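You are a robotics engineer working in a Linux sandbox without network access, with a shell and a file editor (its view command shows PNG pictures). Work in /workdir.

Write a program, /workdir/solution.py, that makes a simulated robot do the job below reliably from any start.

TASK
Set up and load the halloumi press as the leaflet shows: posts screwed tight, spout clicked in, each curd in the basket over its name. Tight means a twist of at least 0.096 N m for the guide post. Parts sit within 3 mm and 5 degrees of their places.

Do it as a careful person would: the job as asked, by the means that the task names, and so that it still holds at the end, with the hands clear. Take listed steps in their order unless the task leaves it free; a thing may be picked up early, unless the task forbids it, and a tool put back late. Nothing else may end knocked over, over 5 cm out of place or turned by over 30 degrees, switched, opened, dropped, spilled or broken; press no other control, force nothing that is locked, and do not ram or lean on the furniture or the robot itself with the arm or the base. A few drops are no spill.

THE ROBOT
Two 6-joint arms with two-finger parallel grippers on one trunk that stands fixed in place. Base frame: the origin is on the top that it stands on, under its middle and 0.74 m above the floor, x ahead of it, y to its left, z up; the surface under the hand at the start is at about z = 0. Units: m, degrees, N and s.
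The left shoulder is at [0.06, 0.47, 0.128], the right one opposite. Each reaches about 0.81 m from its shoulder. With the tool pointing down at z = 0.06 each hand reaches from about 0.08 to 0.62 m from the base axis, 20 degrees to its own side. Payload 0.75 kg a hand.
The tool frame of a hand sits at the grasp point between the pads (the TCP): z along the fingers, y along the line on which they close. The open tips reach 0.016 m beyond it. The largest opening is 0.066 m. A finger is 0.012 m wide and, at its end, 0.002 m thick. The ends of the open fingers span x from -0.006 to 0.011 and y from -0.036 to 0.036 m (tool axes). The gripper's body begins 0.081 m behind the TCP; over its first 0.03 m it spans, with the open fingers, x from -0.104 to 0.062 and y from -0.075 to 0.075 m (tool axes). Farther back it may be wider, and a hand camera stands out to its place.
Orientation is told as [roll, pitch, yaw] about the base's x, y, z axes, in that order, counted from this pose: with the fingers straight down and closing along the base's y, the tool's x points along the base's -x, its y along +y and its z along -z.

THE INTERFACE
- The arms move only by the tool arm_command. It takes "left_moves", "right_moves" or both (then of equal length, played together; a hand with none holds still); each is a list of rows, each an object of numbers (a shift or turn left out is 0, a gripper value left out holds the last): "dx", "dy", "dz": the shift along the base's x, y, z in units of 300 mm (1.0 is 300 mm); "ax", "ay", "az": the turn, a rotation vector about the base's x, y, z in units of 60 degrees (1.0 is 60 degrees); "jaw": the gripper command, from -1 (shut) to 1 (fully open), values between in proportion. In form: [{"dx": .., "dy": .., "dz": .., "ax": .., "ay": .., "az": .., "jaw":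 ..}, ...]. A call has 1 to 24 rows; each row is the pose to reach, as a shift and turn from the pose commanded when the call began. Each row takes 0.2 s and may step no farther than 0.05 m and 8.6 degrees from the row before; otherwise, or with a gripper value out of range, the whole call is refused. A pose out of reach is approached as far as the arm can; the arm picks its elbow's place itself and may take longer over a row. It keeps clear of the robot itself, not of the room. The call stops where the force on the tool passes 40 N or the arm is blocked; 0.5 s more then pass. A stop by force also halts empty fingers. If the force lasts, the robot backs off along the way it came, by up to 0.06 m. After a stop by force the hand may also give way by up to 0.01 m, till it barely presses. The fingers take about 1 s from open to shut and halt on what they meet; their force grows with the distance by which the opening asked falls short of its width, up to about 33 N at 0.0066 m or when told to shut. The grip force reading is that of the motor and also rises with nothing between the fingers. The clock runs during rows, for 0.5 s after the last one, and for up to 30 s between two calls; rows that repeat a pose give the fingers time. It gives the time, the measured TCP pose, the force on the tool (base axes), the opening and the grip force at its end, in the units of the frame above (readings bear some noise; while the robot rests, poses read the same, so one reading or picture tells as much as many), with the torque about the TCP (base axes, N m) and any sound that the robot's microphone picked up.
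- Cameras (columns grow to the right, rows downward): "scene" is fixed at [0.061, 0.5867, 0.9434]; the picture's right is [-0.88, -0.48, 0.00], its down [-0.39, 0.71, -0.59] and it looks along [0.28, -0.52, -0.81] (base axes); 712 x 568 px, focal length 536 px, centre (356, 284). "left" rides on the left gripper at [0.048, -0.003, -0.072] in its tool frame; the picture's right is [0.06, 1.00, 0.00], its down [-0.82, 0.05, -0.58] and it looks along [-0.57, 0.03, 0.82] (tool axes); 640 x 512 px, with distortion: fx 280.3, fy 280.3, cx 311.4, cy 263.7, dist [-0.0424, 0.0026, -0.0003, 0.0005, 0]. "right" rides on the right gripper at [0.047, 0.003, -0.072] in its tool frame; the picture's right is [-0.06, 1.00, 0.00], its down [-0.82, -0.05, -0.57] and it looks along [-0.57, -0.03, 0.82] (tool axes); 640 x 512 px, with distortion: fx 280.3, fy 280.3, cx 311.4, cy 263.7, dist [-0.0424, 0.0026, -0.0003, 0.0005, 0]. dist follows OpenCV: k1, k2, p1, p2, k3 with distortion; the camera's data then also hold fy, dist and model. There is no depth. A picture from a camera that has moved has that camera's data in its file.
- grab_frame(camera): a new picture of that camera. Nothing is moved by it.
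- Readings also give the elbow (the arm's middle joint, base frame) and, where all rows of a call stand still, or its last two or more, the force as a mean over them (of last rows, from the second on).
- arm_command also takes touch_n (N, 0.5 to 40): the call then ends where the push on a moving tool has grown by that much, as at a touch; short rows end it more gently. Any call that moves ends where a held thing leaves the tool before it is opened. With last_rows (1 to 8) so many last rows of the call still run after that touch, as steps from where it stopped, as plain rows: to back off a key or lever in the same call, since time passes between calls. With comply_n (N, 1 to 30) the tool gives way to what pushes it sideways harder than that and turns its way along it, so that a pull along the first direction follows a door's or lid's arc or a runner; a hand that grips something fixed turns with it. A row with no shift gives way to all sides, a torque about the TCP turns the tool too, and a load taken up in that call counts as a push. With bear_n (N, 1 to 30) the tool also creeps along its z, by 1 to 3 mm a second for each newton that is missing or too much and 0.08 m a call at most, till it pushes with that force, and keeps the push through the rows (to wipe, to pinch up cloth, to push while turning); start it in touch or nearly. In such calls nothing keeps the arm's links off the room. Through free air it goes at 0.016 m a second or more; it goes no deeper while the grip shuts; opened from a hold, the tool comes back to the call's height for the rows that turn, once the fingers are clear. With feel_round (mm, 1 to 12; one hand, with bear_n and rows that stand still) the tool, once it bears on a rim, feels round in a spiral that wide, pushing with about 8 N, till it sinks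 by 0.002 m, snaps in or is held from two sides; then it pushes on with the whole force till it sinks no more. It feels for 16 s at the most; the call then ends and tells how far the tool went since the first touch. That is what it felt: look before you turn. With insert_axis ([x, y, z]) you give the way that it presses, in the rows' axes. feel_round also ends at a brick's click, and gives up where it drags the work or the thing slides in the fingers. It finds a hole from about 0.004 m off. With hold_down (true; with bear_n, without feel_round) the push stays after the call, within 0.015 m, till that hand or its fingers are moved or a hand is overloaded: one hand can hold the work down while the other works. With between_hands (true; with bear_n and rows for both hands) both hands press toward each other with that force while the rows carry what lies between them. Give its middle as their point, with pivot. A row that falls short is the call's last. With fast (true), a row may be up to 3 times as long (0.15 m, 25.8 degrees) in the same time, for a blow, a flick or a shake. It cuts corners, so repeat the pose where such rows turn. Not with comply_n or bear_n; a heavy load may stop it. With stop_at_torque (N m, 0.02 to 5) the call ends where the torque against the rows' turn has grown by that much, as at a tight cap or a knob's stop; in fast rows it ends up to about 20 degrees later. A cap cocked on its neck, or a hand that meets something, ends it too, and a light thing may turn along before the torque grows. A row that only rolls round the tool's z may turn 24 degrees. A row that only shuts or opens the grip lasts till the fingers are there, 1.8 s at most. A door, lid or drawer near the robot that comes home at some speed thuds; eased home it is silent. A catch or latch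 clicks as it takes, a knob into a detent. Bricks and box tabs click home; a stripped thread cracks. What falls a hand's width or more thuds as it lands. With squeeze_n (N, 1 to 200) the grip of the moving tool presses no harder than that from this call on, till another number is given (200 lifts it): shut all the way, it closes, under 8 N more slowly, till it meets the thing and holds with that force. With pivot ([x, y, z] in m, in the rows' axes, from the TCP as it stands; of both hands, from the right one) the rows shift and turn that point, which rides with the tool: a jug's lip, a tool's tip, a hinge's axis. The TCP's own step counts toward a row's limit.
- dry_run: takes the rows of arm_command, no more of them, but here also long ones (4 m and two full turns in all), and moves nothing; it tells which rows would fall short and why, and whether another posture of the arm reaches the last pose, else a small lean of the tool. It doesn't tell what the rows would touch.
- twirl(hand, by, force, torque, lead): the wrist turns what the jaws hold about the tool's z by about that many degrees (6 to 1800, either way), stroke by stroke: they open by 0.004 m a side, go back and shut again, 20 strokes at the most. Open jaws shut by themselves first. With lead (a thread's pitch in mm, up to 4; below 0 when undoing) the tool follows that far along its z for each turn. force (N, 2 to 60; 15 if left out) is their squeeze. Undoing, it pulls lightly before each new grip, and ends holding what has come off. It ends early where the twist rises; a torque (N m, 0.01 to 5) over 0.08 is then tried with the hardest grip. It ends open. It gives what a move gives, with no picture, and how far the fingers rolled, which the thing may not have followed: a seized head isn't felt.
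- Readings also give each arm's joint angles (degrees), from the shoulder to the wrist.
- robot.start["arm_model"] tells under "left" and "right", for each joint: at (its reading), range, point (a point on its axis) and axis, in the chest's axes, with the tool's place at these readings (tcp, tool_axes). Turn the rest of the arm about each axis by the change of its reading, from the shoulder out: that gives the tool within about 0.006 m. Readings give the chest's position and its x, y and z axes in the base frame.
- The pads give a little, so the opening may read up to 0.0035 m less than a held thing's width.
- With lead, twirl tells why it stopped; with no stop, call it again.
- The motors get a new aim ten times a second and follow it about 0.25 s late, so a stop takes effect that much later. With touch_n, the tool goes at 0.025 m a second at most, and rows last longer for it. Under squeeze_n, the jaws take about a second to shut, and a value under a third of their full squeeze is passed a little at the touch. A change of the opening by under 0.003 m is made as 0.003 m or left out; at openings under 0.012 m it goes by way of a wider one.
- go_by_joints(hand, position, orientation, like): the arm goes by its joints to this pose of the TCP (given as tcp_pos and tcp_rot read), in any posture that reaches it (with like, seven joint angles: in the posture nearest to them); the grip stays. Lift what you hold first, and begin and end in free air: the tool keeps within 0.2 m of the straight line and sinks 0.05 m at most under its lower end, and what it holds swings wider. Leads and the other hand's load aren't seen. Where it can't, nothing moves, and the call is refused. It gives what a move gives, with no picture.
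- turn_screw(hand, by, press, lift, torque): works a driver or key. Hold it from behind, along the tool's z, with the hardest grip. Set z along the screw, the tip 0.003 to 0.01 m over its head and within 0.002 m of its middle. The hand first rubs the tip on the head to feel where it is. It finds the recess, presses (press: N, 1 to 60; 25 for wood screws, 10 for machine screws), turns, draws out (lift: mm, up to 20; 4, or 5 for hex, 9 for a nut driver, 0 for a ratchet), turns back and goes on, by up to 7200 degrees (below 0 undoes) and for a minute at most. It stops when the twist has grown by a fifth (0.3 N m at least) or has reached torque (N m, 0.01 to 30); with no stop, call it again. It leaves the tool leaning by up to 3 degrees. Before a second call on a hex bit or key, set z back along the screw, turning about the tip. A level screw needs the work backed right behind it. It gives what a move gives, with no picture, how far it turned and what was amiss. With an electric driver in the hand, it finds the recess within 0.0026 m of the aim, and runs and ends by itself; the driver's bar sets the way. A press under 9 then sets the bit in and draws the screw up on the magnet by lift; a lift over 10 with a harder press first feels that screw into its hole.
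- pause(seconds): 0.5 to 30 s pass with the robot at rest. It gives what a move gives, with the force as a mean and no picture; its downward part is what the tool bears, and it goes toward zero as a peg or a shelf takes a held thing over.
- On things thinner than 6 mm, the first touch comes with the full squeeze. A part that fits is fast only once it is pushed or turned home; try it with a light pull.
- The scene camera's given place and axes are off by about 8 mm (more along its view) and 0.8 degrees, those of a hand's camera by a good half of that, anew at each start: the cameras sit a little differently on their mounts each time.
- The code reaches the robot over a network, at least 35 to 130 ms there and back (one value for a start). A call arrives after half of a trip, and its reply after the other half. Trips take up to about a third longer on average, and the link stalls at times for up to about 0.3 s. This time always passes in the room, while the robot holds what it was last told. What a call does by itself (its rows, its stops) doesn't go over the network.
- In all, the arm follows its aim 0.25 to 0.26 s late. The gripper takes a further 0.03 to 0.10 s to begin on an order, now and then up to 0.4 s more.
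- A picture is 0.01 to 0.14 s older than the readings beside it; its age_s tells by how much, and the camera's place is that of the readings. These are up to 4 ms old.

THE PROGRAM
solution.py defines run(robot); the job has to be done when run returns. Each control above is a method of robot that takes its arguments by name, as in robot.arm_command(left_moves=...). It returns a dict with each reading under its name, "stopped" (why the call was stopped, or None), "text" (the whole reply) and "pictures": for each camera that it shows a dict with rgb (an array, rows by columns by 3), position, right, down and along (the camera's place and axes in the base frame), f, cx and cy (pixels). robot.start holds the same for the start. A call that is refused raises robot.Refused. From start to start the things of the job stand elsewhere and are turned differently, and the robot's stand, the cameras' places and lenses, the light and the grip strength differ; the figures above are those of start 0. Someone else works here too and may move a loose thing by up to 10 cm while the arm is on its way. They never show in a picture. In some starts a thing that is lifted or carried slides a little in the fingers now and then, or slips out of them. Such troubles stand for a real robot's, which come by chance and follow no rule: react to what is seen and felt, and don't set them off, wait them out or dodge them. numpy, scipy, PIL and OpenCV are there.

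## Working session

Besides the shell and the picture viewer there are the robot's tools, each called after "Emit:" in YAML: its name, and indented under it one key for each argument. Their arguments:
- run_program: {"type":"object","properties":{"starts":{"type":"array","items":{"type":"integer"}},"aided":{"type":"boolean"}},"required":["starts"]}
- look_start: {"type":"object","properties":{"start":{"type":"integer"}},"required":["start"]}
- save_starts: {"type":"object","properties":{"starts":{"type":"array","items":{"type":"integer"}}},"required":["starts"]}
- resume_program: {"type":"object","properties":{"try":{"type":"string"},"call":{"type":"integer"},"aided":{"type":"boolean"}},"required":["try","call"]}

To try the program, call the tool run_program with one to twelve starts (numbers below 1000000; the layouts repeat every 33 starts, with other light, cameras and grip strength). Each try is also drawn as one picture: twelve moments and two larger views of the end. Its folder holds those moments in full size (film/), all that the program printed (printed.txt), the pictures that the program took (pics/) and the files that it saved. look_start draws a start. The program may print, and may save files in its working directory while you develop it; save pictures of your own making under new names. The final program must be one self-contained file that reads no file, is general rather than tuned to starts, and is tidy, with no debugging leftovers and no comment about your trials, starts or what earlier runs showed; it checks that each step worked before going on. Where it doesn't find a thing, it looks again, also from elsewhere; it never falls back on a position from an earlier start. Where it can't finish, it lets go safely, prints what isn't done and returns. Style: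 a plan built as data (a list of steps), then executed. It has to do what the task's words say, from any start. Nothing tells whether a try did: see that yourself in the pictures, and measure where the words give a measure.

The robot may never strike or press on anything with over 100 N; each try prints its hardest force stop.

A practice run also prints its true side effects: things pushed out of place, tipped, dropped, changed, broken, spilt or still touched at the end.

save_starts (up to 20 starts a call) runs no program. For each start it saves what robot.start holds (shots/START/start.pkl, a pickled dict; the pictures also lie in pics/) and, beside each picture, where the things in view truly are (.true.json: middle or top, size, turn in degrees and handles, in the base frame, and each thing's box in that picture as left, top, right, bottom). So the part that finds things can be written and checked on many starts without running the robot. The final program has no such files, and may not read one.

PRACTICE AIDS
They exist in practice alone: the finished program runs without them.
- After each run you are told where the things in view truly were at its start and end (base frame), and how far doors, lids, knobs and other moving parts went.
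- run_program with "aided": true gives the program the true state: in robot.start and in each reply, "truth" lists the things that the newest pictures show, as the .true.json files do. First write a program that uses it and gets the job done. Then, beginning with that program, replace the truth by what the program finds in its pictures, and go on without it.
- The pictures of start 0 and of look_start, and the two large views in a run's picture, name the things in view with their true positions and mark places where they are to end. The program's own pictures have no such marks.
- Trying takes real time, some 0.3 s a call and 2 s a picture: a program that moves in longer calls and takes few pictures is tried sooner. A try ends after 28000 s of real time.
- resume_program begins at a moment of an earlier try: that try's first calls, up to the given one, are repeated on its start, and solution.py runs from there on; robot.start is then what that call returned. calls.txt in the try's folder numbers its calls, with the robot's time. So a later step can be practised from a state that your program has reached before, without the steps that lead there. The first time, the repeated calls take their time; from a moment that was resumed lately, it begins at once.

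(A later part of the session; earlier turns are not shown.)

```bash
cd /workdir && cat src/g_planning.py; cat x_dev.py x_e1.py build.py
```

```text
# ------------------------------------------------------------------- planning

@dataclass
class Hold:
    """A point of a thing that the pads close on, so far from the fingertips, with the tool headed one of these ways.
    The fingers come to it open by the gap beyond its width."""
    point: tuple
    width: float
    depth: float
    yaws: tuple = (0,)
    cost: float = 0.0
    gap: float = 22.0


@dataclass
class Handling:
    """Squeeze and weight are in newtons. The gates are the heights over its place, in millimetres, at which
    the thing has to be well aimed, and it may come to rest by the slack above its place. It comes down at a slant
    along its own x, and looks alike in so many turns. Where its place doesn't guide it, the hand has to centre it."""
    holds: list
    squeeze: float
    weight: float
    gates: tuple
    slack: float = 2.5
    slant: float = 0.0
    symmetry: int = 24
    guided: bool = True


ANY_YAW = tuple(range(0, 360, 15))
HANDLING = {
    "post": Handling([Hold((0, 0, 45), 18, 7), Hold((0, 0, 75), 18, 7, cost=0.5),
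                      *[Hold((0, 0, z), 18, 5, cost=3, gap=12) for z in (32, 65, 100)]], 200, 1.0, (14,), 6.5, symmetry=48),
    "cup": Handling([Hold((0, 0, 41), 50, 12)], 10, 0.6, (10,)),
    "spout": Handling([Hold((12, 0, 13), 23.6, 5, (0, 180))], 200, 0.2, (24.5, 9.5), 4.3, 0.11, 1),
    "basket": Handling([Hold((0, 0, 32), 56, 12)], 12, 0.2, (9,), guided=False),
    "curd": Handling([Hold((0, 0, 42), 48, 7)], 4, 0.7, (38,), guided=False),
    "follower": Handling([Hold((0, 0, 23), 17.5, 9)], 20, 0.15, (5,), guided=False),
    "beam": Handling([*[Hold((0, y, 12), 36, 7, (90, 270), abs(y) / 30) for y in (-40, -20, 0, 20, 40)],
                      *[Hold((0, y, 38), 12, 14, ANY_YAW, 3) for y in (-PEG_Y, PEG_Y)]], 200, 1.2, (53,), symmetry=2),
    "weight": Handling([Hold((0, 0, 22), 50, 12)], 200, 4.0, (44,)),
}
FINGERTIP = np.array([2.5, 0, 16.5]) * MM
LIFT, HOVER, STANDOFF, CRUISING_HEIGHT = 25 * MM, 10 * MM, 58 * MM, 62 * MM
EASY_LOW = np.array([-100, -70, 62, -70, 40, -135]) * DEG
EASY_HIGH = np.array([100, 55, 150, 70, 105, 135]) * DEG
MARGINS = (2, 5, 10, 18, 30)
FINGER_CROWDING = np.array([np.inf, 5, 1, 0.3, 0.1, 0])
BODY_CROWDING = np.array([np.inf, np.inf, 4, 1.2, 0.3, 0])
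FOREARM = np.array([(0, 0, -45), (35, 0, -25), (-35, 0, -25), (0, 35, -25), (0, -35, -25)]) * MM
NO_CARGO = np.zeros((0, 3))
PARKED = (-15, 0.25, 0.3, 0, 0, 0)
WAYS_OUT = np.array([(0, 0, 40), (30, 0, 15), (-30, 0, 15), (0, 30, 15), (0, -30, 15)]) * MM
RISES = np.outer([90, 150, 230], UP) * MM
COST_OF_A_LEG = 4
STROKE_STEP, STROKE_OPENING, STROKE_PINCH = 5, 38 * MM, np.array([0, 0, 7]) * MM


def stance(arm, inward, radius, height, tilt, sway, roll):
    """Joint angles of a pose that is given round the arm's own base, alike for both arms."""
    side = SIDE[arm.hand]
    outward = about_z(-side * inward * DEG)
    axes = outward @ about_x(side * sway * DEG) @ tool_axes(0, tilt * DEG) @ about_z(side * roll * DEG)
    return backward(arm.shoulder, pose(arm.shoulder * [1, 1, 0] + outward @ [radius, 0, height], axes))


def strain(q):
    """0 for an easy posture, more toward the joints' limits, and endless beyond them."""
    share = np.maximum((EASY_LOW - q) / (EASY_LOW - JOINT_LOW), (q - EASY_HIGH) / (JOINT_HIGH - EASY_HIGH)).clip(0)
    return np.where(share < 1, 3 * share ** 2, np.inf).sum(-1)


def standoff(T):
    return shifted(T, STANDOFF * unit(UP - T[..., :3, 2]))


def hand_points(opening):
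    """The skin of the fingers and that of the rest of the gripper, in the tool's axes."""
    fingers = np.vstack([shape.skin + [0, side * opening / 2, 0] for side, shape in FINGERS.items()])
    blade = fingers[:, 2] > -40 * MM
    return fingers[blade], np.vstack([fingers[~blade][::3], GRIPPER_BODY.skin])


class Relief:
    """Height maps of all that stands on the table, each widened by one of the margins."""
    CORNER, SIZE = np.array([-0.15, -1.0]), np.array([1050, 2000])

    def __init__(self, things):
        skin = np.vstack([FIXTURES.skin, *[apply(thing.pose, thing.shape.skin) for thing in things]])
        heights = np.zeros(self.SIZE, np.int16)
        np.maximum.at(heights.reshape(-1), self.cells(skin), np.rint(skin[:, 2] / MM).astype(np.int16))
        heights[int((TABLE_TOP[1, 0] - self.CORNER[0]) / MM):] = 2000
        self.layers = []
        for margin, step in zip(MARGINS, np.diff([0, *MARGINS])):
            heights = cv2.dilate(heights, cv2.getStructuringElement(cv2.MORPH_ELLIPSE, (2 * step + 1,) * 2))
            self.layers.append(heights.reshape(-1) + margin // 2)

    def cells(self, points):
        x, y = [((points[..., i] - self.CORNER[i]) / MM).astype(int).clip(0, self.SIZE[i] - 1) for i in (0, 1)]
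        return x * self.SIZE[1] + y

    def room(self, points):
        """How many of the margins each set of points keeps."""
        cells, heights = self.cells(points), points[..., 2] / MM
        row, column = np.nonzero(heights < self.layers[-1][cells])
        kept = sum(heights[row, column] >= layer[cells[row, column]] for layer in self.layers)
        room = np.full(len(points), len(MARGINS))
        np.minimum.at(room, row, kept)
        return room

    def crowding(self, arm, q, opening, cargo=NO_CARGO):
        """The cost of how near each posture brings the arm and its cargo to anything."""
        T, joints, _ = forward(arm.shoulder, q)
        fingers, body = hand_points(opening)
        forearm = np.linspace(joints[:, 2], joints[:, 4], 12, axis=1)[:, :, None] + FOREARM
        body = np.concatenate([apply(T, body), forearm.reshape(len(q), -1, 3)], 1)
        return FINGER_CROWDING[self.room(apply(T, np.vstack([fingers, cargo])))] + BODY_CROWDING[self.room(body)]

    def add_crowding(self, costs, arm, q, opening):
        """Adds to the costs that are finite the crowding of their postures, and their nearness to shunned ones."""
        for shunned in arm.shunned:
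            costs += 8 * (1 - np.abs(q - shunned).max(1) / (15 * DEG)).clip(0)
        finite = np.flatnonzero(np.isfinite(costs))
        for batch in np.split(finite, range(100, len(finite), 100)) if len(finite) else ():
            costs[batch] += self.crowding(arm, q[batch], opening)


@dataclass
class Grasp:
    """The tool's pose in the thing's frame, and the point of the tool at which the pads touch."""
    tool: np.ndarray
    pinch: np.ndarray
    width: float
    opening: float
    cost: float = 0.0


@functools.cache
def grasps_of(kind):
    """For each of the kind's holds, the grasps in which only the pads touch it."""
    skin, groups = cKDTree(SHAPES[kind].skin), []
    for hold in HANDLING[kind].holds:
        pinch, grasps = FINGERTIP - hold.depth * MM * UP, []
        for yaw, tilt in itertools.product(hold.yaws, range(-132, 133, 6) if kind == "post" else range(-32, 57, 8)):
            tool = pose(np.array(hold.point) * MM, tool_axes(yaw * DEG, tilt * DEG)) @ pose(-pinch)
            grasp = Grasp(tool, pinch, hold.width * MM, min((hold.width + hold.gap) * MM, WIDEST), hold.cost)
            gaps = [skin.query(apply(tool, points), distance_upper_bound=0.01)[0].min()
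                    for points in hand_points(grasp.opening)]
            if gaps[0] > 2 * MM and gaps[1] > 7 * MM:
                grasps.append(grasp)
        groups.append(grasps)
    return [grasps for grasps in groups if grasps]


def grasp_costs(arm, kind, groups, T, relief, rise):
    """For each of these grasps of a thing at T: its cost, and the turn about the thing's own axis that it is best made with."""
    count, costs = HANDLING[kind].symmetry, []
    spins = pose(rotation=about_z(np.arange(count) * 2 * np.pi / count))
    for grasps in groups:
        tools = (T @ spins @ np.array([grasp.tool for grasp in grasps])[:, None]).reshape(-1, 4, 4)
        q = backward(arm.shoulder, np.stack([tools, shifted(tools, rise * UP), standoff(tools)]))
        cost = strain(q).max(0) + (lean(-tools) / (40 * DEG)) ** 2 + (tools[:, 2, 1] / 0.25) ** 2 + grasps[0].cost / 2
        cost[(np.ptp(q, axis=0).max(1) > 60 * DEG) | (cost > 15)] = np.inf
        relief.add_crowding(cost, arm, q[0], grasps[0].opening)
        costs.append(cost.reshape(len(grasps), count))
    costs = np.vstack(costs)
    return costs.min(1), spins[costs.argmin(1)]


@dataclass
class Leg:
    """One carry: the arm takes the thing with this grasp and sets it down at the target."""
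    arm: Arm
    grasp: Grasp
    target: np.ndarray
    final: bool
    cost: float


def free_spots(kind, relief, most=36):
    """Poses at which a thing may be set down on the way, with the most room round it."""
    rests = [pose(rotation=about_z(yaw)) @ LOOKS[kind].rest for yaw in yaws_of(45 if len(LOOKS[kind].yaws) > 1 else 360)]
    rests = [shifted(rest, -apply(rest, SHAPES[kind].centre) * [1, 1, 0]) for rest in rests] + [pose()] * (kind == "post")
    grid = np.stack(np.meshgrid(np.arange(0.06, 0.7, 0.015), np.arange(-0.5, 0.5, 0.015), [0.0]), -1).reshape(-1, 3)
    awkward = np.abs(grid[:, 1]) + 0.5 * np.abs(grid[:, 0] - 0.2)
    spots = []
    for rest in rests:
        outline = apply(rest, SHAPES[kind].skin[::1 + len(SHAPES[kind].skin) // 200]) * [1, 1, 0]
        cost = BODY_CROWDING[relief.room(grid[:, None] + outline + 15 * MM * UP)] + 4 * awkward
        cost[relief.room(grid[:, None] + outline + 4 * MM * UP) < 2] = np.inf
        for _ in range(max(most // len(rests), 8)):
            if np.isfinite(cost.min()):
                spots.append(shifted(rest, grid[cost.argmin()]))
                cost[norm(grid - grid[cost.argmin()]) < 0.06] = np.inf
    return spots


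def first_leg(arms, thing, goal, relief, spots=()):
    """The first carry of the cheapest way to the goal, straight or over some of the spots."""
    kind, poses = thing.kind, [goal, thing.pose, *spots]
    grasps = [(arm, grasp) for arm in arms for group in grasps_of(kind) for grasp in group]
    rises = [HANDLING[kind].gates[0] * MM + HOVER] + [LIFT] * (len(poses) - 1)
    costs, spins = zip(*[map(np.concatenate, zip(*[grasp_costs(arm, kind, grasps_of(kind), T, relief, rise) for arm in arms]))
                         for T, rise in zip(poses, rises)])
    legs = np.array([cost + np.array(costs) for cost in costs])
    total, towards = sparse.csgraph.dijkstra(legs.min(2) + COST_OF_A_LEG, indices=0, return_predecessors=True)
    if not np.isfinite(total[1]):
        return Leg(None, None, None, False, np.inf)
    stop = towards[1]
    best = legs[1, stop].argmin()
    arm, grasp = grasps[best]
    return Leg(arm, replace(grasp, tool=spins[1][best] @ grasp.tool),
               poses[stop] @ spins[stop][best] @ inverse(spins[1][best]), stop == 0, total[1])


def ways_down(leg, kind, spots, relief):
    """Carries that take a thing, held as on this leg, to one of the spots; the cheapest first."""
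    legs = []
    for spot in spots:
        (cost,), (spin,) = grasp_costs(leg.arm, kind, [[leg.grasp]], spot, relief, LIFT)
        legs += [replace(leg, target=spot @ spin, final=False, cost=cost)] * bool(np.isfinite(cost))
    return sorted(legs, key=lambda way: way.cost)


def best_stroke(arms, axis, relief):
    """The arm, the tool's poses round the upright post and their pinch, for the best clockwise stroke."""
    options, steps = [], len(yaws_of(STROKE_STEP))
    spins = pose(rotation=about_z(-yaws_of(STROKE_STEP)))
    for arm, height, tilt in itertools.product(arms, (60, 85, 105), range(-60, 61, 10)):
        stroke = spins @ pose(height * MM * UP, tool_axes(0, tilt * DEG)) @ pose(-STROKE_PINCH)
        q = backward(arm.shoulder, axis @ stroke)
        cost = strain(q) + (tilt / 50) ** 2 + abs(height - 85) / 100
        cost += 0.2 * strain(backward(arm.shoulder, standoff(axis @ stroke)))
        cost[np.abs(q - np.roll(q, 1, 0)).max(1) > 3 * STROKE_STEP * DEG] = np.inf
        relief.add_crowding(cost, arm, q, STROKE_OPENING)
        for sweep in (40, 60, 80, 100, 120, 160, 200, 240):
            windows = (np.arange(steps)[:, None] + np.arange(sweep // STROKE_STEP + 1)) % steps
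            worst = cost[windows].max(1)
            options.append((worst.min() + 400 / sweep, arm, stroke[windows[worst.argmin()]]))
    cost, arm, stroke = min(options, key=lambda option: option[0])
    if not np.isfinite(cost):
        raise Trouble("no hand can turn the post")
    return arm, stroke


def route(arm, goal, relief):
    """Stretches of joint angles that lead from the arm's posture to the goal, clear of everything."""
    ends, parked, cargo = np.array([arm.q, goal]), stance(arm, *PARKED), arm.cargo_skin
    tools = arm.tool_at(ends)
    raised = np.array([*[shifted(tools, shift) for shift in (*WAYS_OUT, *RISES)], standoff(tools)])
    stops = [*backward(arm.shoulder, raised, np.minimum(ends[:, 2], 45 * DEG)), [np.r_[q[0], parked[1:5], q[5]] for q in ends]]
    stops = np.vstack([ends, np.vstack(stops).clip(JOINT_LOW, JOINT_HIGH)])
    lengths = np.abs((stops[:, None] - stops) * [1, 1, 1, 0.5, 0.5, 0.3]).max(2)
    costs, paths = lengths + 0.15, {}
    ways_out = [{0, 2 + 2 * i} for i in range(len(WAYS_OUT))]
    while True:
        total, towards = sparse.csgraph.dijkstra(costs, indices=1, return_predecessors=True)
        if not np.isfinite(total[0]):
            raise Trouble(f"the {arm.hand} arm has no clear way")
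        chain = [0]
        while chain[-1] != 1:
            chain.append(towards[chain[-1]])
        links = list(zip(chain, chain[1:]))
        if all(link in paths for link in links):
            return [paths[link] for link in links]
        for a, b in set(links) - set(paths):
            paths[a, b] = np.linspace(stops[a], stops[b], 4 + int(lengths[a, b] / (1.2 * DEG)))
            paths[b, a] = paths[a, b][::-1]
            tools = arm.tool_at(paths[a, b])
            low = apply(tools[1:], np.vstack([FINGERTIP, cargo]))[..., 2].min(1) < CRUISING_HEIGHT
            crowding = relief.crowding(arm, paths[a, b][1:-1], arm.opening, cargo)
            crowding = crowding.clip(0, 30 if {a, b} in ways_out else np.inf)
            costs[a, b] = costs[b, a] = costs[a, b] + 20 * norm(np.diff(tools[:, :2, 3], axis=0)) @ low + crowding.sum()


def viewpoints(arms, points, relief, count, distance, facing=UP):
    """Arms and postures from which the points are seen, from that side and in several directions."""
    rng, middle, options = np.random.default_rng(0), points.mean(0), []
    for arm in arms if count else ():
        yaw, tilt, roll, down, aside, reach = rng.uniform([-180, 0, -180, 2, -25, 0.8], [180, 70, 180, 20, 25, 1.4], (4000, 6)).T
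        axes = tool_axes(yaw * DEG, tilt * DEG) @ about_z(roll * DEG)
        sight = axes @ about_y(-down * DEG) @ about_x(aside * DEG) @ UP
        eyes = middle - sight * distance * reach[:, None]
        q = backward(arm.shoulder, pose(eyes - axes @ arm.mount[:3, 3], axes))
        cost = strain(q) + 2 * reach + 0.5 / (-sight @ facing).clip(1e-3) ** 2 + (aside / 30) ** 2
        best = cost.argsort()[:300]
        q, sight, eyes, cost = q[best], sight[best], eyes[best], cost[best]
        rays = points + (eyes[:, None] - points) * np.linspace(0.08, 1, 40)[:, None, None, None]
        cost += 10 * (rays[..., 2] / MM < relief.layers[0][relief.cells(rays)]).any(0).mean(1)
        relief.add_crowding(cost, arm, q, WIDEST)
        options += zip(cost, [arm] * len(q), q, sight)
    chosen = []
    for _ in range(count):
        def cost_of(option):
            return option[0] + sum(4 * max(0, 1 - norm(option[3] - other[3]) / 0.6) for other in chosen)
        chosen.append(min(options, key=cost_of))
    return sorted([(arm, q) for cost, arm, q, _ in chosen if np.isfinite(cost)], key=lambda option: option[0].hand)
# ---- dev harness
import pickle, os, re, time, copy, traceback
np.set_printoptions(precision=1,suppress=True,linewidth=190)
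START=int(re.search(r'start(\d+)',os.getcwd()).group(1)) if 'start' in os.getcwd() else -1
RUN=os.path.basename(os.getcwd())
S6=np.repeat([1e3,1/DEG],3)
class Counted:
    def __init__(s,robot,n=0): s.__dict__.update(r=robot,n=n,start=robot.start,Refused=robot.Refused)
    def __getattr__(s,k):
        f=getattr(s.r,k)
        def g(*a,**kw):
            s.__dict__['n']+=1; return f(*a,**kw)
        return g
ROBOT=None
def say(*a):
    with open('log.txt','a') as f: print('[%d]'%ROBOT.n,*a,file=f)
def shout(*a): say(*a); print('[%d]'%ROBOT.n,*a,flush=True)
def save(shop,label=''):
    os.makedirs('/workdir/state',exist_ok=True)
    d=dict(arms=[{k:v for k,v in a.__dict__.items() if k not in('robot','reply')} for a in shop.arms],things=[dict(t.__dict__) for t in shop.things],extra=dict(names=shop.names,carried=None,busy=None),parts={PLAN.index(k):shop.things.index(v) for k,v in shop.parts.items()})
    pickle.dump(d,open(f'/workdir/state/{RUN}_{ROBOT.n}.pkl','wb')); say('SAVED',label)
def restore(robot,run,n):
    global ROBOT
    ROBOT=Counted(robot,n); d=pickle.load(open(f'/workdir/state/{run}_{n}.pkl','rb'))
    shop=Workshop.__new__(Workshop); shop.arms=[]; shop.__dict__.update(d['extra'])
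    for s in d['arms']:
        a=Arm.__new__(Arm); a.__dict__.update(s); a.robot=ROBOT; a.read(robot.start); shop.arms.append(a)
    shop.things=[Thing(**t) for t in d['things']]; shop.parts={PLAN[k]:shop.things[v] for k,v in d['parts'].items()}
    return shop
def fresh(robot):
    global ROBOT
    ROBOT=Counted(robot); return Workshop(ROBOT)
def overlay(v,items,name,others=()):
    P=[v.project(apply(T,s.points[v.outline(s,T,others)])) for s,T in items]
    A=np.vstack(P) if sum(map(len,P)) else np.array([[320,256.]])
    half=int(np.clip(np.ptp(A,axis=0).max()/2+35,90,256)); c=(A.min(0)+A.max(0))/2
    x0=int(np.clip(c[0]-half,0,640-2*half)); y0=int(np.clip(c[1]-half,0,512-2*half)); scale=260/half
    im=cv2.resize(v.rgb[y0:y0+2*half,x0:x0+2*half,::-1],(520,520),interpolation=cv2.INTER_CUBIC)
    for p in P:
        for u in (p-[x0,y0]+.5)*scale-.5: cv2.circle(im,(int(round(u[0]*8)),int(round(u[1]*8))),5,(255,255,0),-1,cv2.LINE_AA,3)
    os.makedirs('ov',exist_ok=True); cv2.imwrite(f'ov/{name}.jpg',cv2.rotate(im,cv2.ROTATE_180))
QUIET=[True]
_best=best_fit
def best_fit(shape,T,views,twists,spread,others):
    U,found=_best(shape,T,views,twists,spread,others)
    kind=([k for k,s in SHAPES.items() if s is shape]+['board'])[0]; st=traceback.extract_stack(); caller=st[-2].name if st[-2].name!='refit' and kind!='board' else st[-3].name if st[-3].name!='board_shift' else st[-4].name
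    d=twist_between(T,U); A=views[0].tool[:3,:3] if caller=='fit_in_hand' else np.eye(3)
    c=shape.centre if kind!='board' else apply(inverse(T),np.mean([v.tool[:3,3] for v in views],0))
    say('   ',caller,kind,'found %.2f'%found,'moved',np.r_[(apply(U,c)-apply(T,c))@A,d[3:]@A]*S6)
    for i,v in enumerate(views[-2:]): overlay(v,[(shape,U)],'%04d_%s_%s%s'%(ROBOT.n,kind,caller,'_%d'%i if len(views)>1 else v.arm.hand[0]*(caller=='check')),others)
    return U,found
def state(a): return 'w %.1f f %.1f F %s M %s'%(a.opening*1e3,a.reply[a.hand+'_finger_force'],np.array(a.reply[a.hand+'_wrist_force']),a.reply[a.hand+'_moment'])
_send=Arm.send
def send(a,c,**o):
    _send(a,c,**o); txt=a.reply['text']
    for line in txt.split('\n'):
        if line.strip() and not re.match('time:|(left|right)(_| joints allow)|chest |stops so far',line): say('   !!',line[:200])
Arm.send=send
_grip=Arm.grip
def grip(a,o,*s,**k):
    _grip(a,o,*s,**k)
    if o==0: say('    grip',state(a))
Arm.grip=grip
_settle=Arm.settle
def settle(a,T,tip=(0,0,0),*r,**k):
    m0=a.miss(T,tip); n=ROBOT.n; _settle(a,T,tip,*r,**k); say('    settle',m0[:3]*1e3,'->',a.miss(T,tip)*S6,'in',ROBOT.n-n)
Arm.settle=settle
_lower=Workshop.lower
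def lower(s,a,T,way,foot,end,arc):
    n=ROBOT.n; TRACE.clear(); g=_lower(s,a,T,way,foot,end,arc); say('    lower to %.0f: %.1f'%(end*1e3,g*1e3),'lateral',np.array(TRACE)[:,:2].ravel()*1e3 if TRACE else '','z',np.array(TRACE)[:,2]*1e3 if TRACE else '','rot',a.miss(T,foot)[3:]/DEG,state(a)); return g
TRACE=[]; _inch=Arm.inch
def inch(a,T,tip,arc,free=True): _inch(a,T,tip,arc,free); TRACE.append(a.miss(T,tip))
Arm.inch=inch
Workshop.lower=lower
def describe(t,leg): say(t.kind,t.flavour,t.centre*1e3,leg.arm.hand,'tilt %.0f/%.0f'%(lean(-t.pose@leg.grasp.tool)/DEG,lean(-leg.target@leg.grasp.tool)/DEG),'pinch',apply(leg.grasp.tool,leg.grasp.pinch)*1e3,'cost %.1f'%leg.cost,'->',leg.target[:3,3]*1e3,'final' if leg.final else '')
def truth(a,*names):
    r=ROBOT.grab_frame(camera=a.hand); tr=r.get('truth',[])
    if isinstance(tr,dict): tr=tr.get('things',tr)
    for t in tr:
        if any(n in t['name'] for n in names): say('    TRUTH',{k:v for k,v in t.items() if k!='box'})
def dump(arms,views,name,**more):
    A={a.hand:{k:v for k,v in a.__dict__.items() if k not in('robot','reply')} for a in arms}
    V=[{**v.__dict__,'arm':v.arm.hand,'colour':None,'rgb':cv2.imencode('.png',v.rgb)[1]} for v in views]
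    pickle.dump(dict(arms=A,views=V,**more),open(name,'wb'))
SURVEYED=[]
_calibrate=calibrate
def calibrate(arms,views):
    e=_calibrate(arms,views); say('calibrated %.2f'%e); dump(arms,views,'survey.pkl'); return e

_take=Workshop.take
def take(s,t,leg): describe(t,leg); _take(s,t,leg)
Workshop.take=take
_drive=Arm.drive
def drive(a,T,free=True,relax=True):
    _drive(a,T,free,relax)
    if not relax: say('    stroke Mz %.2f'%a.twist,'w %.1f'%(a.opening*1e3),'off',a.miss(a.tool_at(T[-1]),STROKE_PINCH)[:3]*1e3)
    elif a.load<0: say('    press',a.load,a.miss(a.tool_at(T[-1]),STROKE_PINCH)*S6,state(a))
Arm.drive=drive
_merit=merit_of
def merit_of(t,found,views,others):
    m=_merit(t,found,views,others)
    if traceback.extract_stack()[-2].name=='refit': say('      merit %.2f'%m)
    return m
_check=Workshop.check
def check(s,step,tol):
    try: _check(s,step,tol)
    finally:
        t=s.parts[step]; m=inverse(step.place(s.board))@t.pose
        say('    PLACE',t.kind,np.r_[apply(m,t.shape.centre)-t.shape.centre,turn_of(m[:3,:3])]*S6,'board',s.board.pose[:2,3]*1e3,'%.2f'%(heading(s.board.pose)/DEG))
Workshop.check=check
_fit=Workshop.fit
def fit(s,step,tol):
    try: _fit(s,step,tol)
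    except Trouble as e: shout('TROUBLE step',PLAN.index(step),e); raise
Workshop.fit=fit
for _n in ('free_hands','locate_board','find_again'):
    def _w(s,*a,_f=getattr(Workshop,_n),_n=_n):
        say('  --',_n,*[t.kind for t in a])
        try: _f(s,*a)
        except Trouble as e: shout('  FAILED',_n,e); raise
    setattr(Workshop,_n,_w)
def work(shop,steps):
    for i in steps:
        step=PLAN[i]; say('=== STEP',i,step.kind,'friction',*[np.round(a.friction/DEG,2).tolist() for a in shop.arms]); shop.at=i; save(shop)
        try: shop.complete(step)
        except Trouble as e: shout('GIVEN UP',i,e); return
    save(shop)
    for a in shop.arms: shop.park(a)
    shout('DONE')
def run(robot):
    shop=fresh(robot); shop.survey(); shop.read_names(); say(shop.names,[(t.flavour,t.lost) for t in shop.all_of('curd')])
    work(shop,range(len(PLAN)))
import glob,sys
src=''.join(open(f).read() for f in sorted(glob.glob('/workdir/src/*.py'))).rstrip()+'\n'
open('/workdir/core.py','w').write(src)
if len(sys.argv)>1:
    extra=''.join('\n\n'+open(f).read() for f in sys.argv[1:] if f!='final')
    open('/workdir/solution.py','w').write(src+extra)
```

```bash
cd /workdir && sed -n 1,290p src/h_workshop.py
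```

```text
# -------------------------------------------------------------------- looking

SURVEY = [(-15, 0.26, 0.28, -8, 0, 25), (-15, 0.40, 0.26, 8, -20, -20), (0, 0.47, 0.24, 10, 0, 0),
          (20, 0.46, 0.25, 8, 18, 25), (17, 0.37, 0.27, 0, 0, -60), (17, 0.24, 0.32, 0, 22, 0),
          (45, 0.25, 0.28, -12, 0, -25), (49, 0.38, 0.29, 12, -22, 15), (45, 0.52, 0.28, 24, 0, -15),
          (70, 0.47, 0.26, 10, 15, 0), (75, 0.38, 0.25, -5, 0, 60), (85, 0.27, 0.29, -5, -18, 0)]
SCENERY = ("board", "leaflet", "slate")
PATCHES = np.array([(x, y, 0) for x in (0.15, 0.4, 0.65) for y in (-0.5, -0.25, 0, 0.25, 0.5)])
PATCH = np.array([(x, y, 0.03) for x in (-0.1, 0, 0.1) for y in (-0.1, 0, 0.1)])
NEARBY = dict(x=5, y=5, z=3, yaw=4)
PUSHED = dict(x=12, y=12, z=3, yaw=8)
ASKEW = dict(x=4, y=4, z=4, roll=5, pitch=5, yaw=2)
PERCHED = dict(x=7, y=7, z=7, roll=12, pitch=12, yaw=4)
FIT_DOUBT = dict(x=1.5, y=1.5, z=1.5, roll=0.5, pitch=0.5, yaw=1.5)


class Table:
    """The two arms, and what their cameras have shown of the things on the table."""

    def __init__(self, robot):
        self.arms, self.things, self.names = [Arm(robot, hand) for hand in HANDS], [], {}

    def all_of(self, kind):
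        return [thing for thing in self.things if thing.kind == kind]

    def others(self, thing):
        return [other for other in self.things if other is not thing and not other.lost]

    def relief(self, without=None):
        return Relief([thing for thing in self.things if thing is not without])

    @property
    def board(self):
        return self.all_of("board")[0]

    def go(self, arm, goal):
        for path in route(arm, goal, self.relief(arm.cargo)):
            arm.follow(path)

    def park(self, arm):
        if np.abs(arm.q - stance(arm, *PARKED)).max() > 8 * DEG:
            self.go(arm, stance(arm, *PARKED))

    def travel(self, arm, goal):
        """Parks the other arm and takes this one to these joint angles."""
        self.park(self.arms[arm is self.arms[0]])
        self.go(arm, goal)

    def look_at(self, points, count, distance, facing=UP):
        """Pictures of the points from up to so many sides."""
        views = []
        for arm, q in viewpoints(self.arms, points, self.relief(), count, distance, facing):
            with contextlib.suppress(Trouble):
                self.travel(arm, q)
                if arm.jaw < WIDEST:
                    arm.grip(WIDEST)
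                views.append(arm.look())
        if not views:
            raise Trouble("no hand can get a look")
        return views

    def look_over(self, swing):
        """Pictures of the whole table from above, taken with the waists swung so many degrees inward."""
        views = []
        for arm in self.arms:
            arm.follow(np.linspace(arm.q, stance(arm, *PARKED)))
        for arm in self.arms:
            for inward, *place in SURVEY:
                arm.follow(np.linspace(arm.q, stance(arm, inward + swing, *place)))
                views.append(arm.look())
            arm.follow(np.linspace(arm.q, stance(arm, *PARKED)))
        return views

    def survey(self):
        """Calibrates the arms by pictures of the table and finds all the things."""
        views = []
        for swing in (0, -9):
            views += self.look_over(swing)
            if calibrate(self.arms, views) < 0.6:
                for arm in self.arms:
                    learn_table_tint(arm, [view for view in views if view.arm is arm])
                self.things = find_things(views, dict.fromkeys(SCENERY, 1), [])
                if self.all_of("board") and self.all_of("leaflet"):
                    break
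        else:
            raise Defeat("the board and the leaflet can't be made out")
        self.things += find_things(views, {kind: LOOKS[kind].count for kind in HANDLING}, self.things)
        for kind in HANDLING:
            for _ in range(LOOKS[kind].count - len(self.all_of(kind))):
                self.things.append(Thing(kind, self.board.pose, lost=True))
                self.search_table(self.things[-1])

    def read_name_pair(self, pair, count):
        """Reads two names on the board's front by the colour of their letters."""
        patches = {y: name_patch(self.board, y) for y in pair}
        points = np.vstack([patch[::12, ::20].reshape(-1, 3) for patch in patches.values()])
        front, bodies = -self.board.pose[:3, 0], [(thing.shape, thing.pose) for thing in self.others(None)]
        views = self.look_at(points, count, 0.16, front)
        for y, patch in patches.items():
            inks = [redness_of_ink(patch, view) for view in views if view.shows(patch)[1].all()
                    and view.hidden(patch[::6, ::6].reshape(-1, 3) + front * MM, bodies).mean() < 0.15]
            if inks:
                self.names[y] = "chilli" if np.mean(inks) > 0.25 else "mint" if np.mean(inks) < -0.2 else "plain"

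    def read_names(self):
        """Reads the names, and looks again at them and at the curds till the two agree."""
        curds = self.all_of("curd")
        for count in (1, 3, 5):
            for pair in (RING_Y[:2], RING_Y[2:]):
                self.read_name_pair(pair, count)
            for curd in (curd for curd in curds if count > 1 and not curd.lost):
                curd.flavour = flavour_of(curd, self.look_at(curd.marks, count - 1, 0.16), self.others(curd))
            if sorted(self.names.values()) == sorted(curd.flavour for curd in curds):
                return
        raise Defeat("the names don't match the curds that are seen")

    def search_table(self, thing):
        """Looks for a lost thing round its last place, and then all over the table."""
        last = thing.centre * [1, 1, 0]
        for middle in [last, *PATCHES[norm(PATCHES - last).argsort()]]:
            with contextlib.suppress(Trouble):
                views = self.look_at(middle + PATCH, 4, 0.24)
                area = (middle[:2] + [[-0.2], [0.2]]).clip(*TABLE_TOP)
                for found in find_things(views, {thing.kind: 1}, self.others(thing), area):
                    thing.pose, thing.flavour = found.pose, thing.flavour or found.flavour
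                    thing.lost = thing.placed = False
                    return

    def find_again(self, thing):
        thing.lost = not self.refit(thing, self.look_at(thing.marks, 2, 0.18), [PUSHED, PERCHED], 0.65)
        if thing.lost:
            self.search_table(thing)
        if thing.lost:
            raise Defeat(f"a {thing.kind} isn't found")

    def refit(self, thing, views, plays, least=0.5):
        """Fits the thing anew within those plays, if it then has at least that merit. Tells whether it has."""
        others = self.others(thing)
        frame = dict(axes=about_z(heading(thing.pose)), pivot=thing.pose[:3, :3] @ thing.shape.centre)
        doubt, *plays = [spread_of(**play | dict(yaw=play["yaw"] * thing.turns), **frame)
                         for play in ({name: FIT_DOUBT[name] for name in plays[0]}, *plays)]
        T, found = best_fit(thing.shape, thing.pose, views, doubt, plays, others)
        if merit_of(Thing(thing.kind, T), found, views, others) < least:
            return False
        thing.pose = T
        return True

    def board_shift(self, views, without=None, **play):
        """How far from its known pose these pictures show the board, with the parts on it."""
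        board, play = self.board, play or dict(x=5, y=5, z=3)
        parts = [board] + [thing for thing in self.others(without) if thing.placed]
        pivot = np.mean([view.tool[:3, 3] for view in views], 0) - board.pose[:3, 3]
        T, found = best_fit(Assembly(parts), board.pose, views, spread_of(1.5, 1.5, 1.5, 0.1, 0.1, 0.3, pivot=pivot),
                            [spread_of(**play, pivot=pivot)], [thing for thing in self.others(None) if thing not in parts])
        if found < 0.45:
            raise Trouble("the board isn't where it was")
        return T @ inverse(board.pose)

    def move_board(self, shift):
        """Moves the board's pose, and those of the parts on it, by as much of the shift as lies along the table."""
        before, moved = self.board.pose, shift @ self.board.pose
        self.board.pose = pose(moved[:3, 3] * [1, 1, 0], about_z(heading(moved)))
        for thing in self.things:
            if thing.placed:
                thing.pose = self.board.pose @ inverse(before) @ thing.pose

    def locate_board(self):
        """Looks at the board from end to end, for it may have been pushed; in need, from farther off."""
        views = []
        for y in (STUD_Y, -STUD_Y):
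            points = np.array([(x, y * share, DECK + 5) for x in (FRONT, -FRONT) for share in (0, 0.5, 1.1)]) * MM
            views += self.look_at(apply(self.board.pose, points), 1, 0.2)
        try:
            self.move_board(self.board_shift(views, x=20, y=20, yaw=6))
        except Trouble:
            views += self.look_at(self.board.centre + PATCH, 4, 0.3)
            for found in find_things(views, {"board": 1}, []):
                self.move_board(found.pose @ inverse(self.board.pose))
        self.move_board(self.board_shift(views, x=3, y=3, z=2, yaw=1))


# ------------------------------------------------------------------- handling

SLIDES = [dict(x=4, z=4, pitch=10), dict(x=5, y=2, z=5, roll=5, pitch=10, yaw=5), dict(x=14, z=14, pitch=30)]
DODGES = np.array([(0, 0, 0), (0, 0, 0), (0, 1, 0), (0, -1, 0), (1.5, 0, 0), (-1.5, 0, 0)]) * MM
TIGHT = 0.096
MOST_TURNING = 9 * 360
HARDEST_PRESS = 50


class Hands(Table):
    """What the hands do with the things.

    While fingers are round a thing, busy holds their arm and the opening that frees it.
    While a thing is off its support, carried holds its leg and a copy of it as it stood.
    """

    def __init__(self, robot):
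        super().__init__(robot)
        self.busy, self.carried = None, None

    def fit_in_hand(self, leg, view):
        """Finds how the held thing lies in the fingers, where it may have slid."""
        arm, thing = leg.arm, leg.arm.cargo
        frame = dict(axes=arm.tool[:3, :3], pivot=apply(arm.tool, leg.grasp.pinch) - thing.pose[:3, 3])
        T, found = best_fit(thing.shape, thing.pose, [view], spread_of(1, 0.5, 1, 0.3, 0.4, 0.3, **frame),
                            [spread_of(**slide, **frame) for slide in SLIDES], self.others(thing))
        if found > 0.55:
            thing.pose = T
            arm.hold(thing)
        if not arm.holding or (leg.final and found <= 0.55):
            arm.balk(f"the {thing.kind} isn't seen in its fingers")

    def sight(self, arm, thing):
        """Checks from where the hand is that the thing is still there, and corrects its pose."""
        thing.lost = not self.refit(thing, [arm.look()], [NEARBY], 0.35 if thing.placed else 0.5)
        if thing.lost:
            raise Trouble(f"the {thing.kind} isn't where it was")
        return thing.pose

    def approach(self, arm, T, opening):
        self.travel(arm, backward(arm.shoulder, standoff(T)))
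        arm.grip(opening)

    def close_on(self, arm, thing, width):
        arm.grip(0, HANDLING[thing.kind].squeeze)
        thing.lost = not -3.5 * MM < arm.opening - width < 2 * MM
        if thing.lost:
            raise Trouble(f"the fingers didn't close on the {thing.kind}")

    def take(self, thing, leg):
        arm, grasp, handling = leg.arm, leg.grasp, HANDLING[thing.kind]
        self.approach(arm, thing.pose @ grasp.tool, grasp.opening)
        T = self.sight(arm, thing) @ grasp.tool
        near = nudged(T, 0.42 * twist_between(T, standoff(T)))
        self.busy = arm, grasp.opening
        arm.glide(near, 0.5)
        arm.settle(near, grasp.pinch)
        T = self.sight(arm, thing) @ grasp.tool
        arm.glide(shifted(T, 1.5 * MM * UP), 0.25)
        arm.settle(T, grasp.pinch, MM)
        self.close_on(arm, thing, grasp.width)
        self.carried = leg, replace(thing)
        arm.hold(thing)
        arm.held[1, 3] -= apply(arm.held @ grasp.tool, grasp.pinch)[1]
        rise = handling.gates[0] * MM + HOVER if thing.placed else LIFT
        arm.load, arm.clicked, thing.placed = handling.weight, False, False
        arm.glide(shifted(arm.tool, rise * UP), 0.3)
        self.fit_in_hand(leg, arm.look())

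    def lower(self, arm, seat, way, foot, end, arc):
        """Lowers the tool in small steps till it is so far above the seat, or is held up. Gives its height."""
        height = aim = -arm.miss(seat, foot)[2]
        while height > end + 0.7 * MM:
            aim = max(aim - 4 * MM, end) if aim > end else aim - 2 * MM
            arm.inch(shifted(seat, aim * way), foot, arc, free=False)
            before, height = height, -arm.miss(seat, foot)[2]
            if height - aim > (4.5 if before - height < 0.8 * MM else 8) * MM:
                break
        return height

    def aim(self, leg):
        """Looks at the held thing and the board at once. Gives the target as this arm has to take it."""
        view = leg.arm.look()
        self.fit_in_hand(leg, view)
        return self.board_shift([view]) @ leg.target if leg.final else leg.target

    def descend(self, leg, target, gates, way):
        """Takes the held thing down through the gates to the target. Tells whether it got there."""
        arm, handling = leg.arm, HANDLING[leg.arm.cargo.kind]
        seat, foot, arc = target @ inverse(arm.held), arm.held[:3, 3], min(1.2 * DEG, 1.2 * MM / arm.cargo.shape.radius)
        for gate, end in zip(gates, [*gates[1:], 0]):
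            arm.settle(shifted(seat, gate * way), foot, (0.6 if leg.final else 2) * MM, arc)
            height = self.lower(arm, seat, way, foot, end, arc)
            if height > end + (handling.slack if leg.final else 12) * MM:
                arm.glide(shifted(seat, (gates[0] + HOVER) * way), 0.25)
                return False
        if leg.final and not handling.guided:
            arm.settle(shifted(seat, (max(height, 0) + 0.5 * MM) * way), foot, 0.7 * MM, arc)
        return True

    def bring(self, leg):
        """Carries the held thing to its target and lowers it there; where it is held up, a little to one side."""
        arm, kind = leg.arm, leg.arm.cargo.kind
        gates = np.array(HANDLING[kind].gates if leg.final else [6]) * MM
        way = UP + HANDLING[kind].slant * leg.target[:3, 0]
        self.travel(arm, backward(arm.shoulder, shifted(leg.target, (gates[0] + HOVER) * way) @ inverse(arm.held)))
        if not any(self.descend(leg, self.aim(leg) @ pose(aside), gates, way) for aside in DODGES):
```

```bash
cd /workdir && sed -n 290,545p src/h_workshop.py
```

```text
        if not any(self.descend(leg, self.aim(leg) @ pose(aside), gates, way) for aside in DODGES):
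            raise Trouble(f"the {kind} doesn't go down into its place")

    def let_go(self):
        """Opens the fingers and draws the hand back, by the first way that is within its reach."""
        arm, opening = self.busy
        arm.load, arm.cargo, self.carried = 0.0, None, None
        arm.relax()
        arm.grip(opening)
        self.busy = None
        for shift in ((standoff(arm.tool) - arm.tool)[:3, 3], -STANDOFF * arm.tool[:3, 2], 0.4 * STANDOFF * UP):
            if arm.line(arm.tool, shifted(arm.tool, shift)) is not None:
                return arm.glide(shifted(arm.tool, shift), 0.3)

    def set_down(self, leg, origin):
        """Lifts the held thing clear and sets it down on the table: where it was taken, or else on a free spot."""
        arm, relief = leg.arm, self.relief(leg.arm.cargo)
        if not np.isfinite(relief.crowding(arm, arm.q[None], arm.opening, arm.cargo_skin)):
            with contextlib.suppress(Trouble):
                arm.glide(shifted(arm.tool, (HANDLING[origin.kind].gates[0] * MM + HOVER) * UP), 0.25)
        back = [replace(leg, target=origin.pose, final=False)] * (not origin.placed)
        for way in back + ways_down(leg, origin.kind, free_spots(origin.kind, relief), relief)[:2]:
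            with contextlib.suppress(Trouble):
                if arm.holding:
                    return self.bring(way)
        raise Trouble(f"the {origin.kind} can't be set down")

    def free_hands(self):
        """Sets down what is held and draws the hand back. What has slipped out is to be looked for under it."""
        if self.carried:
            leg, origin = self.carried
            if leg.arm.holding:
                self.set_down(leg, origin)
            else:
                thing, below = leg.arm.cargo, leg.arm.tool[:3, 3] * [1, 1, 0]
                ends = [end for end in (origin, replace(origin, pose=leg.target, placed=leg.final))
                        if norm((end.centre - below)[:2]) < 0.06]
                end = (*ends, Thing(thing.kind, shifted(LOOKS[thing.kind].rest, below)))[0]
                thing.pose, thing.placed, thing.lost = end.pose, end.placed, True
        if self.busy:
            self.let_go()

    def carry_to(self, thing, goal, click):
        """Takes the thing to the goal on the board, by way of other spots where no one grasp serves."""
        for _ in range(4):
            relief = self.relief(thing)
            leg = first_leg(self.arms, thing, goal, relief)
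            if leg.cost > 3 * COST_OF_A_LEG:
                leg = first_leg(self.arms, thing, goal, relief, free_spots(thing.kind, relief))
            if leg.arm is None:
                break
            self.take(thing, leg)
            self.bring(leg)
            if leg.final and click:
                leg.arm.press(HARDEST_PRESS)
                if not leg.arm.clicked:
                    raise Trouble(f"the {thing.kind} doesn't click in")
            thing.placed = leg.final
            if leg.final:
                return
            self.let_go()
        raise Trouble(f"no hand can bring the {thing.kind} to its place")

    def rehearse(self, arm, post, stroke, stretches):
        """Makes the stroke with open fingers. Gives it so corrected that the post keeps its place
        between them, and for each stretch the twist that is no more than the joints' friction."""
        arm.settle(shifted(stroke[0], self.sight(arm, post)[:3, 3]), STROKE_PINCH)
        seen, idle = [self.sight(arm, post)[:3, 3]], []
        path = backward(arm.shoulder, shifted(stroke, seen[0]))
        for stretch in stretches:
            arm.drive(path[stretch], relax=False)
            idle.append(arm.twist)
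            seen.append(self.sight(arm, post)[:3, 3])
        arm.follow(path[::-1])
        drift = np.polynomial.polynomial.polyfit([0] + [stretch[-1] for stretch in stretches], seen, 2)
        drift = np.polynomial.polynomial.polyval(np.arange(len(stroke)), drift).T
        return shifted(stroke, drift - drift[0]), idle

    def screw(self, post):
        """Turns the post on its stud, stroke by stroke, till it keeps resisting with more than the twist that is asked."""
        arm, stroke = best_stroke(self.arms, pose(post.pose[:3, 3]), self.relief(post))
        sweep, resisted = (len(stroke) - 1) * STROKE_STEP, []
        stretches = np.array_split(np.arange(1, len(stroke)), max(round(sweep / 35), 2))
        self.approach(arm, shifted(stroke[0], post.pose[:3, 3]), STROKE_OPENING)
        self.busy = arm, STROKE_OPENING
        stroke, idle = self.rehearse(arm, post, stroke, stretches)
        for _ in range(MOST_TURNING // sweep):
            tools = shifted(stroke, self.sight(arm, post)[:3, 3])
            path = backward(arm.shoulder, tools)
            arm.settle(tools[0], STROKE_PINCH)
            self.close_on(arm, post, POST_WIDTH * MM)
            for stretch, friction in zip(stretches, idle):
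                arm.drive(path[stretch], free=False, relax=False)
                resisted.append(arm.twist - friction > TIGHT)
                if sum(resisted[-4:]) >= 3:
                    return
            arm.grip(STROKE_OPENING)
            arm.follow(path[::-1])
        raise Trouble("the post doesn't get tight")

    def stand_down(self):
        """Lets go of what is held and parks both arms, as far as that can be done."""
        for action in (self.free_hands, self.free_hands, *[functools.partial(self.park, arm) for arm in self.arms]):
            with contextlib.suppress(Trouble):
                action()


# ------------------------------------------------------------------- the steps

ALLOWED_SHIFT, ALLOWED_TURN = 3 * MM, 5 * DEG
SHARES = (0.75, 0.8, 0.85, 0.9, 0.95, 1, 1, 1, 1, 1)


@dataclass(frozen=True)
class Step:
    """A part, its seat and heading on the board in millimetres and degrees, how it is made fast there,
    and the steps whose parts it covers."""
    kind: str
    seat: tuple
    yaw: float = 0.0
    fastening: str = ""
    covers: tuple = ()

    def __str__(self):
        return f"the {self.kind} at {self.seat[1]:+.0f} mm along the board"

    def place(self, board):
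        return board.pose @ pose(np.array(self.seat) * MM, about_z(self.yaw * DEG))


def misfit(thing, place):
    """How far the thing is from the place, as a share of what the task allows."""
    miss, sideways = inverse(place) @ thing.pose, 0.7 if HANDLING[thing.kind].guided else 1
    shift = (apply(miss, thing.shape.centre) - thing.shape.centre) * [sideways, sideways, 1]
    return max(norm(shift) / ALLOWED_SHIFT, max(lean(miss), np.arcsin(abs(miss[1, 0])) * thing.turns) / ALLOWED_TURN)


class Workshop(Hands):
    """Does the steps and checks them."""

    def __init__(self, robot):
        super().__init__(robot)
        self.parts, self.seated = {}, set()

    def choose(self, step):
        """The part that suits the step and is the easiest to bring."""
        flavour = self.names[step.seat[1]] if step.kind == "curd" else ""
        loose = [thing for thing in self.all_of(step.kind) if thing not in self.parts.values() and thing.flavour == flavour]
        goal = step.place(self.board)
        return min(loose, key=lambda thing: (first_leg(self.arms, thing, goal, self.relief(thing)).cost,
                                             abs(thing.centre[1])))

    def goal(self, step):
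        """The step's place; for a part that stands free on another, halfway between that and the other's middle."""
        place = step.place(self.board)
        for below in step.covers if not HANDLING[step.kind].guided else ():
            place = shifted(place, (self.parts[below].centre - place[:3, 3]) * [0.5, 0.5, 0])
        return place

    def tighten(self, step):
        """Screws the post down. That may walk the board, which is looked at anew."""
        post = self.parts[step]
        try:
            self.screw(post)
        finally:
            walk, post.pose = (post.pose - step.place(self.board))[:3, 3], step.place(self.board)
            self.move_board(pose(walk))
        self.seated.add(step)
        self.let_go()
        self.locate_board()

    def measure(self, step, count):
        """The misfit of the step's part, against the board, in pictures from so many sides."""
        thing = self.parts[step]
        views = self.look_at(replace(thing, pose=step.place(self.board)).marks, count, 0.16)
        self.move_board(self.board_shift(views, thing))
        for view in views:
            view.stand_at(inverse(self.board_shift([view], thing)) @ view.tool)
        thing.pose = step.place(self.board)
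        thing.lost = not self.refit(thing, views, [ASKEW, PERCHED])
        return np.inf if thing.lost else misfit(thing, step.place(self.board))

    def fit(self, step, share):
        """Places and fastens the step's part unless that is done, and checks it to this share of what is allowed."""
        for thing in self.all_of(step.kind):
            if thing.lost:
                self.find_again(thing)
        thing = self.parts[step] = self.parts.get(step) or self.choose(step)
        for below in step.covers if not thing.placed else ():
            self.complete(below, SHARES[3:])
        if not thing.placed or not (step in self.seated or step.fastening == "screw"):
            self.seated.discard(step)
            self.carry_to(thing, self.goal(step), step.fastening == "click")
            if step.fastening != "screw":
                self.seated.add(step)
            self.let_go()
        if step not in self.seated:
            self.tighten(step)
        if all(self.measure(step, count) > share for count in (2, 4)):
            if not step.fastening:
                self.seated.discard(step)
            raise Trouble(f"the {thing.kind} doesn't sit in its place")

    def complete(self, step, shares=SHARES):
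        """Does the step. After trouble it frees the hands, looks at the board anew and tries again."""
        trouble = None
        for share in shares:
            try:
                if trouble:
                    self.free_hands()
                    self.locate_board()
                return self.fit(step, share)
            except Trouble as reason:
                trouble = reason
        raise Defeat(trouble)


# ------------------------------------------------------------------- the plan

def layer(kind, height, below=None):
    """A step for each of the board's rings, each one covering that of the layer below."""
    return [Step(kind, (0, y, height), covers=(below[i],) if below else ()) for i, y in enumerate(RING_Y)]


BEAM_SEAT = DECK + BASKET_FLOOR + CURD_HEIGHT + FOLLOWER_HEIGHT
BASKETS = layer("basket", DECK)
CURDS = layer("curd", DECK + BASKET_FLOOR, BASKETS)
FOLLOWERS = layer("follower", DECK + BASKET_FLOOR + CURD_HEIGHT, CURDS)
PLAN = [
    *[Step("post", (0, y, DECK), fastening="screw") for y in (STUD_Y, -STUD_Y)],
    Step("cup", CUP_SEAT),
    Step("spout", CRADLE_SEAT, 180, "click"),
    *BASKETS,
    *CURDS,
    *FOLLOWERS,
    Step("beam", (0, 0, BEAM_SEAT), covers=tuple(FOLLOWERS)),
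    *[Step("weight", (0, y, BEAM_SEAT + BEAM_TOP)) for y in (PEG_Y, -PEG_Y)],
]


def run(robot):
    shop, left = Workshop(robot), list(PLAN)
    try:
        shop.survey()
        shop.read_names()
        while left:
            shop.complete(left[0])
            left.pop(0)
    except (Trouble, Defeat) as reason:
        print(f"Stopped, for {reason}. Not done: {'; '.join(map(str, left))}.")
    finally:
        shop.stand_down()
```

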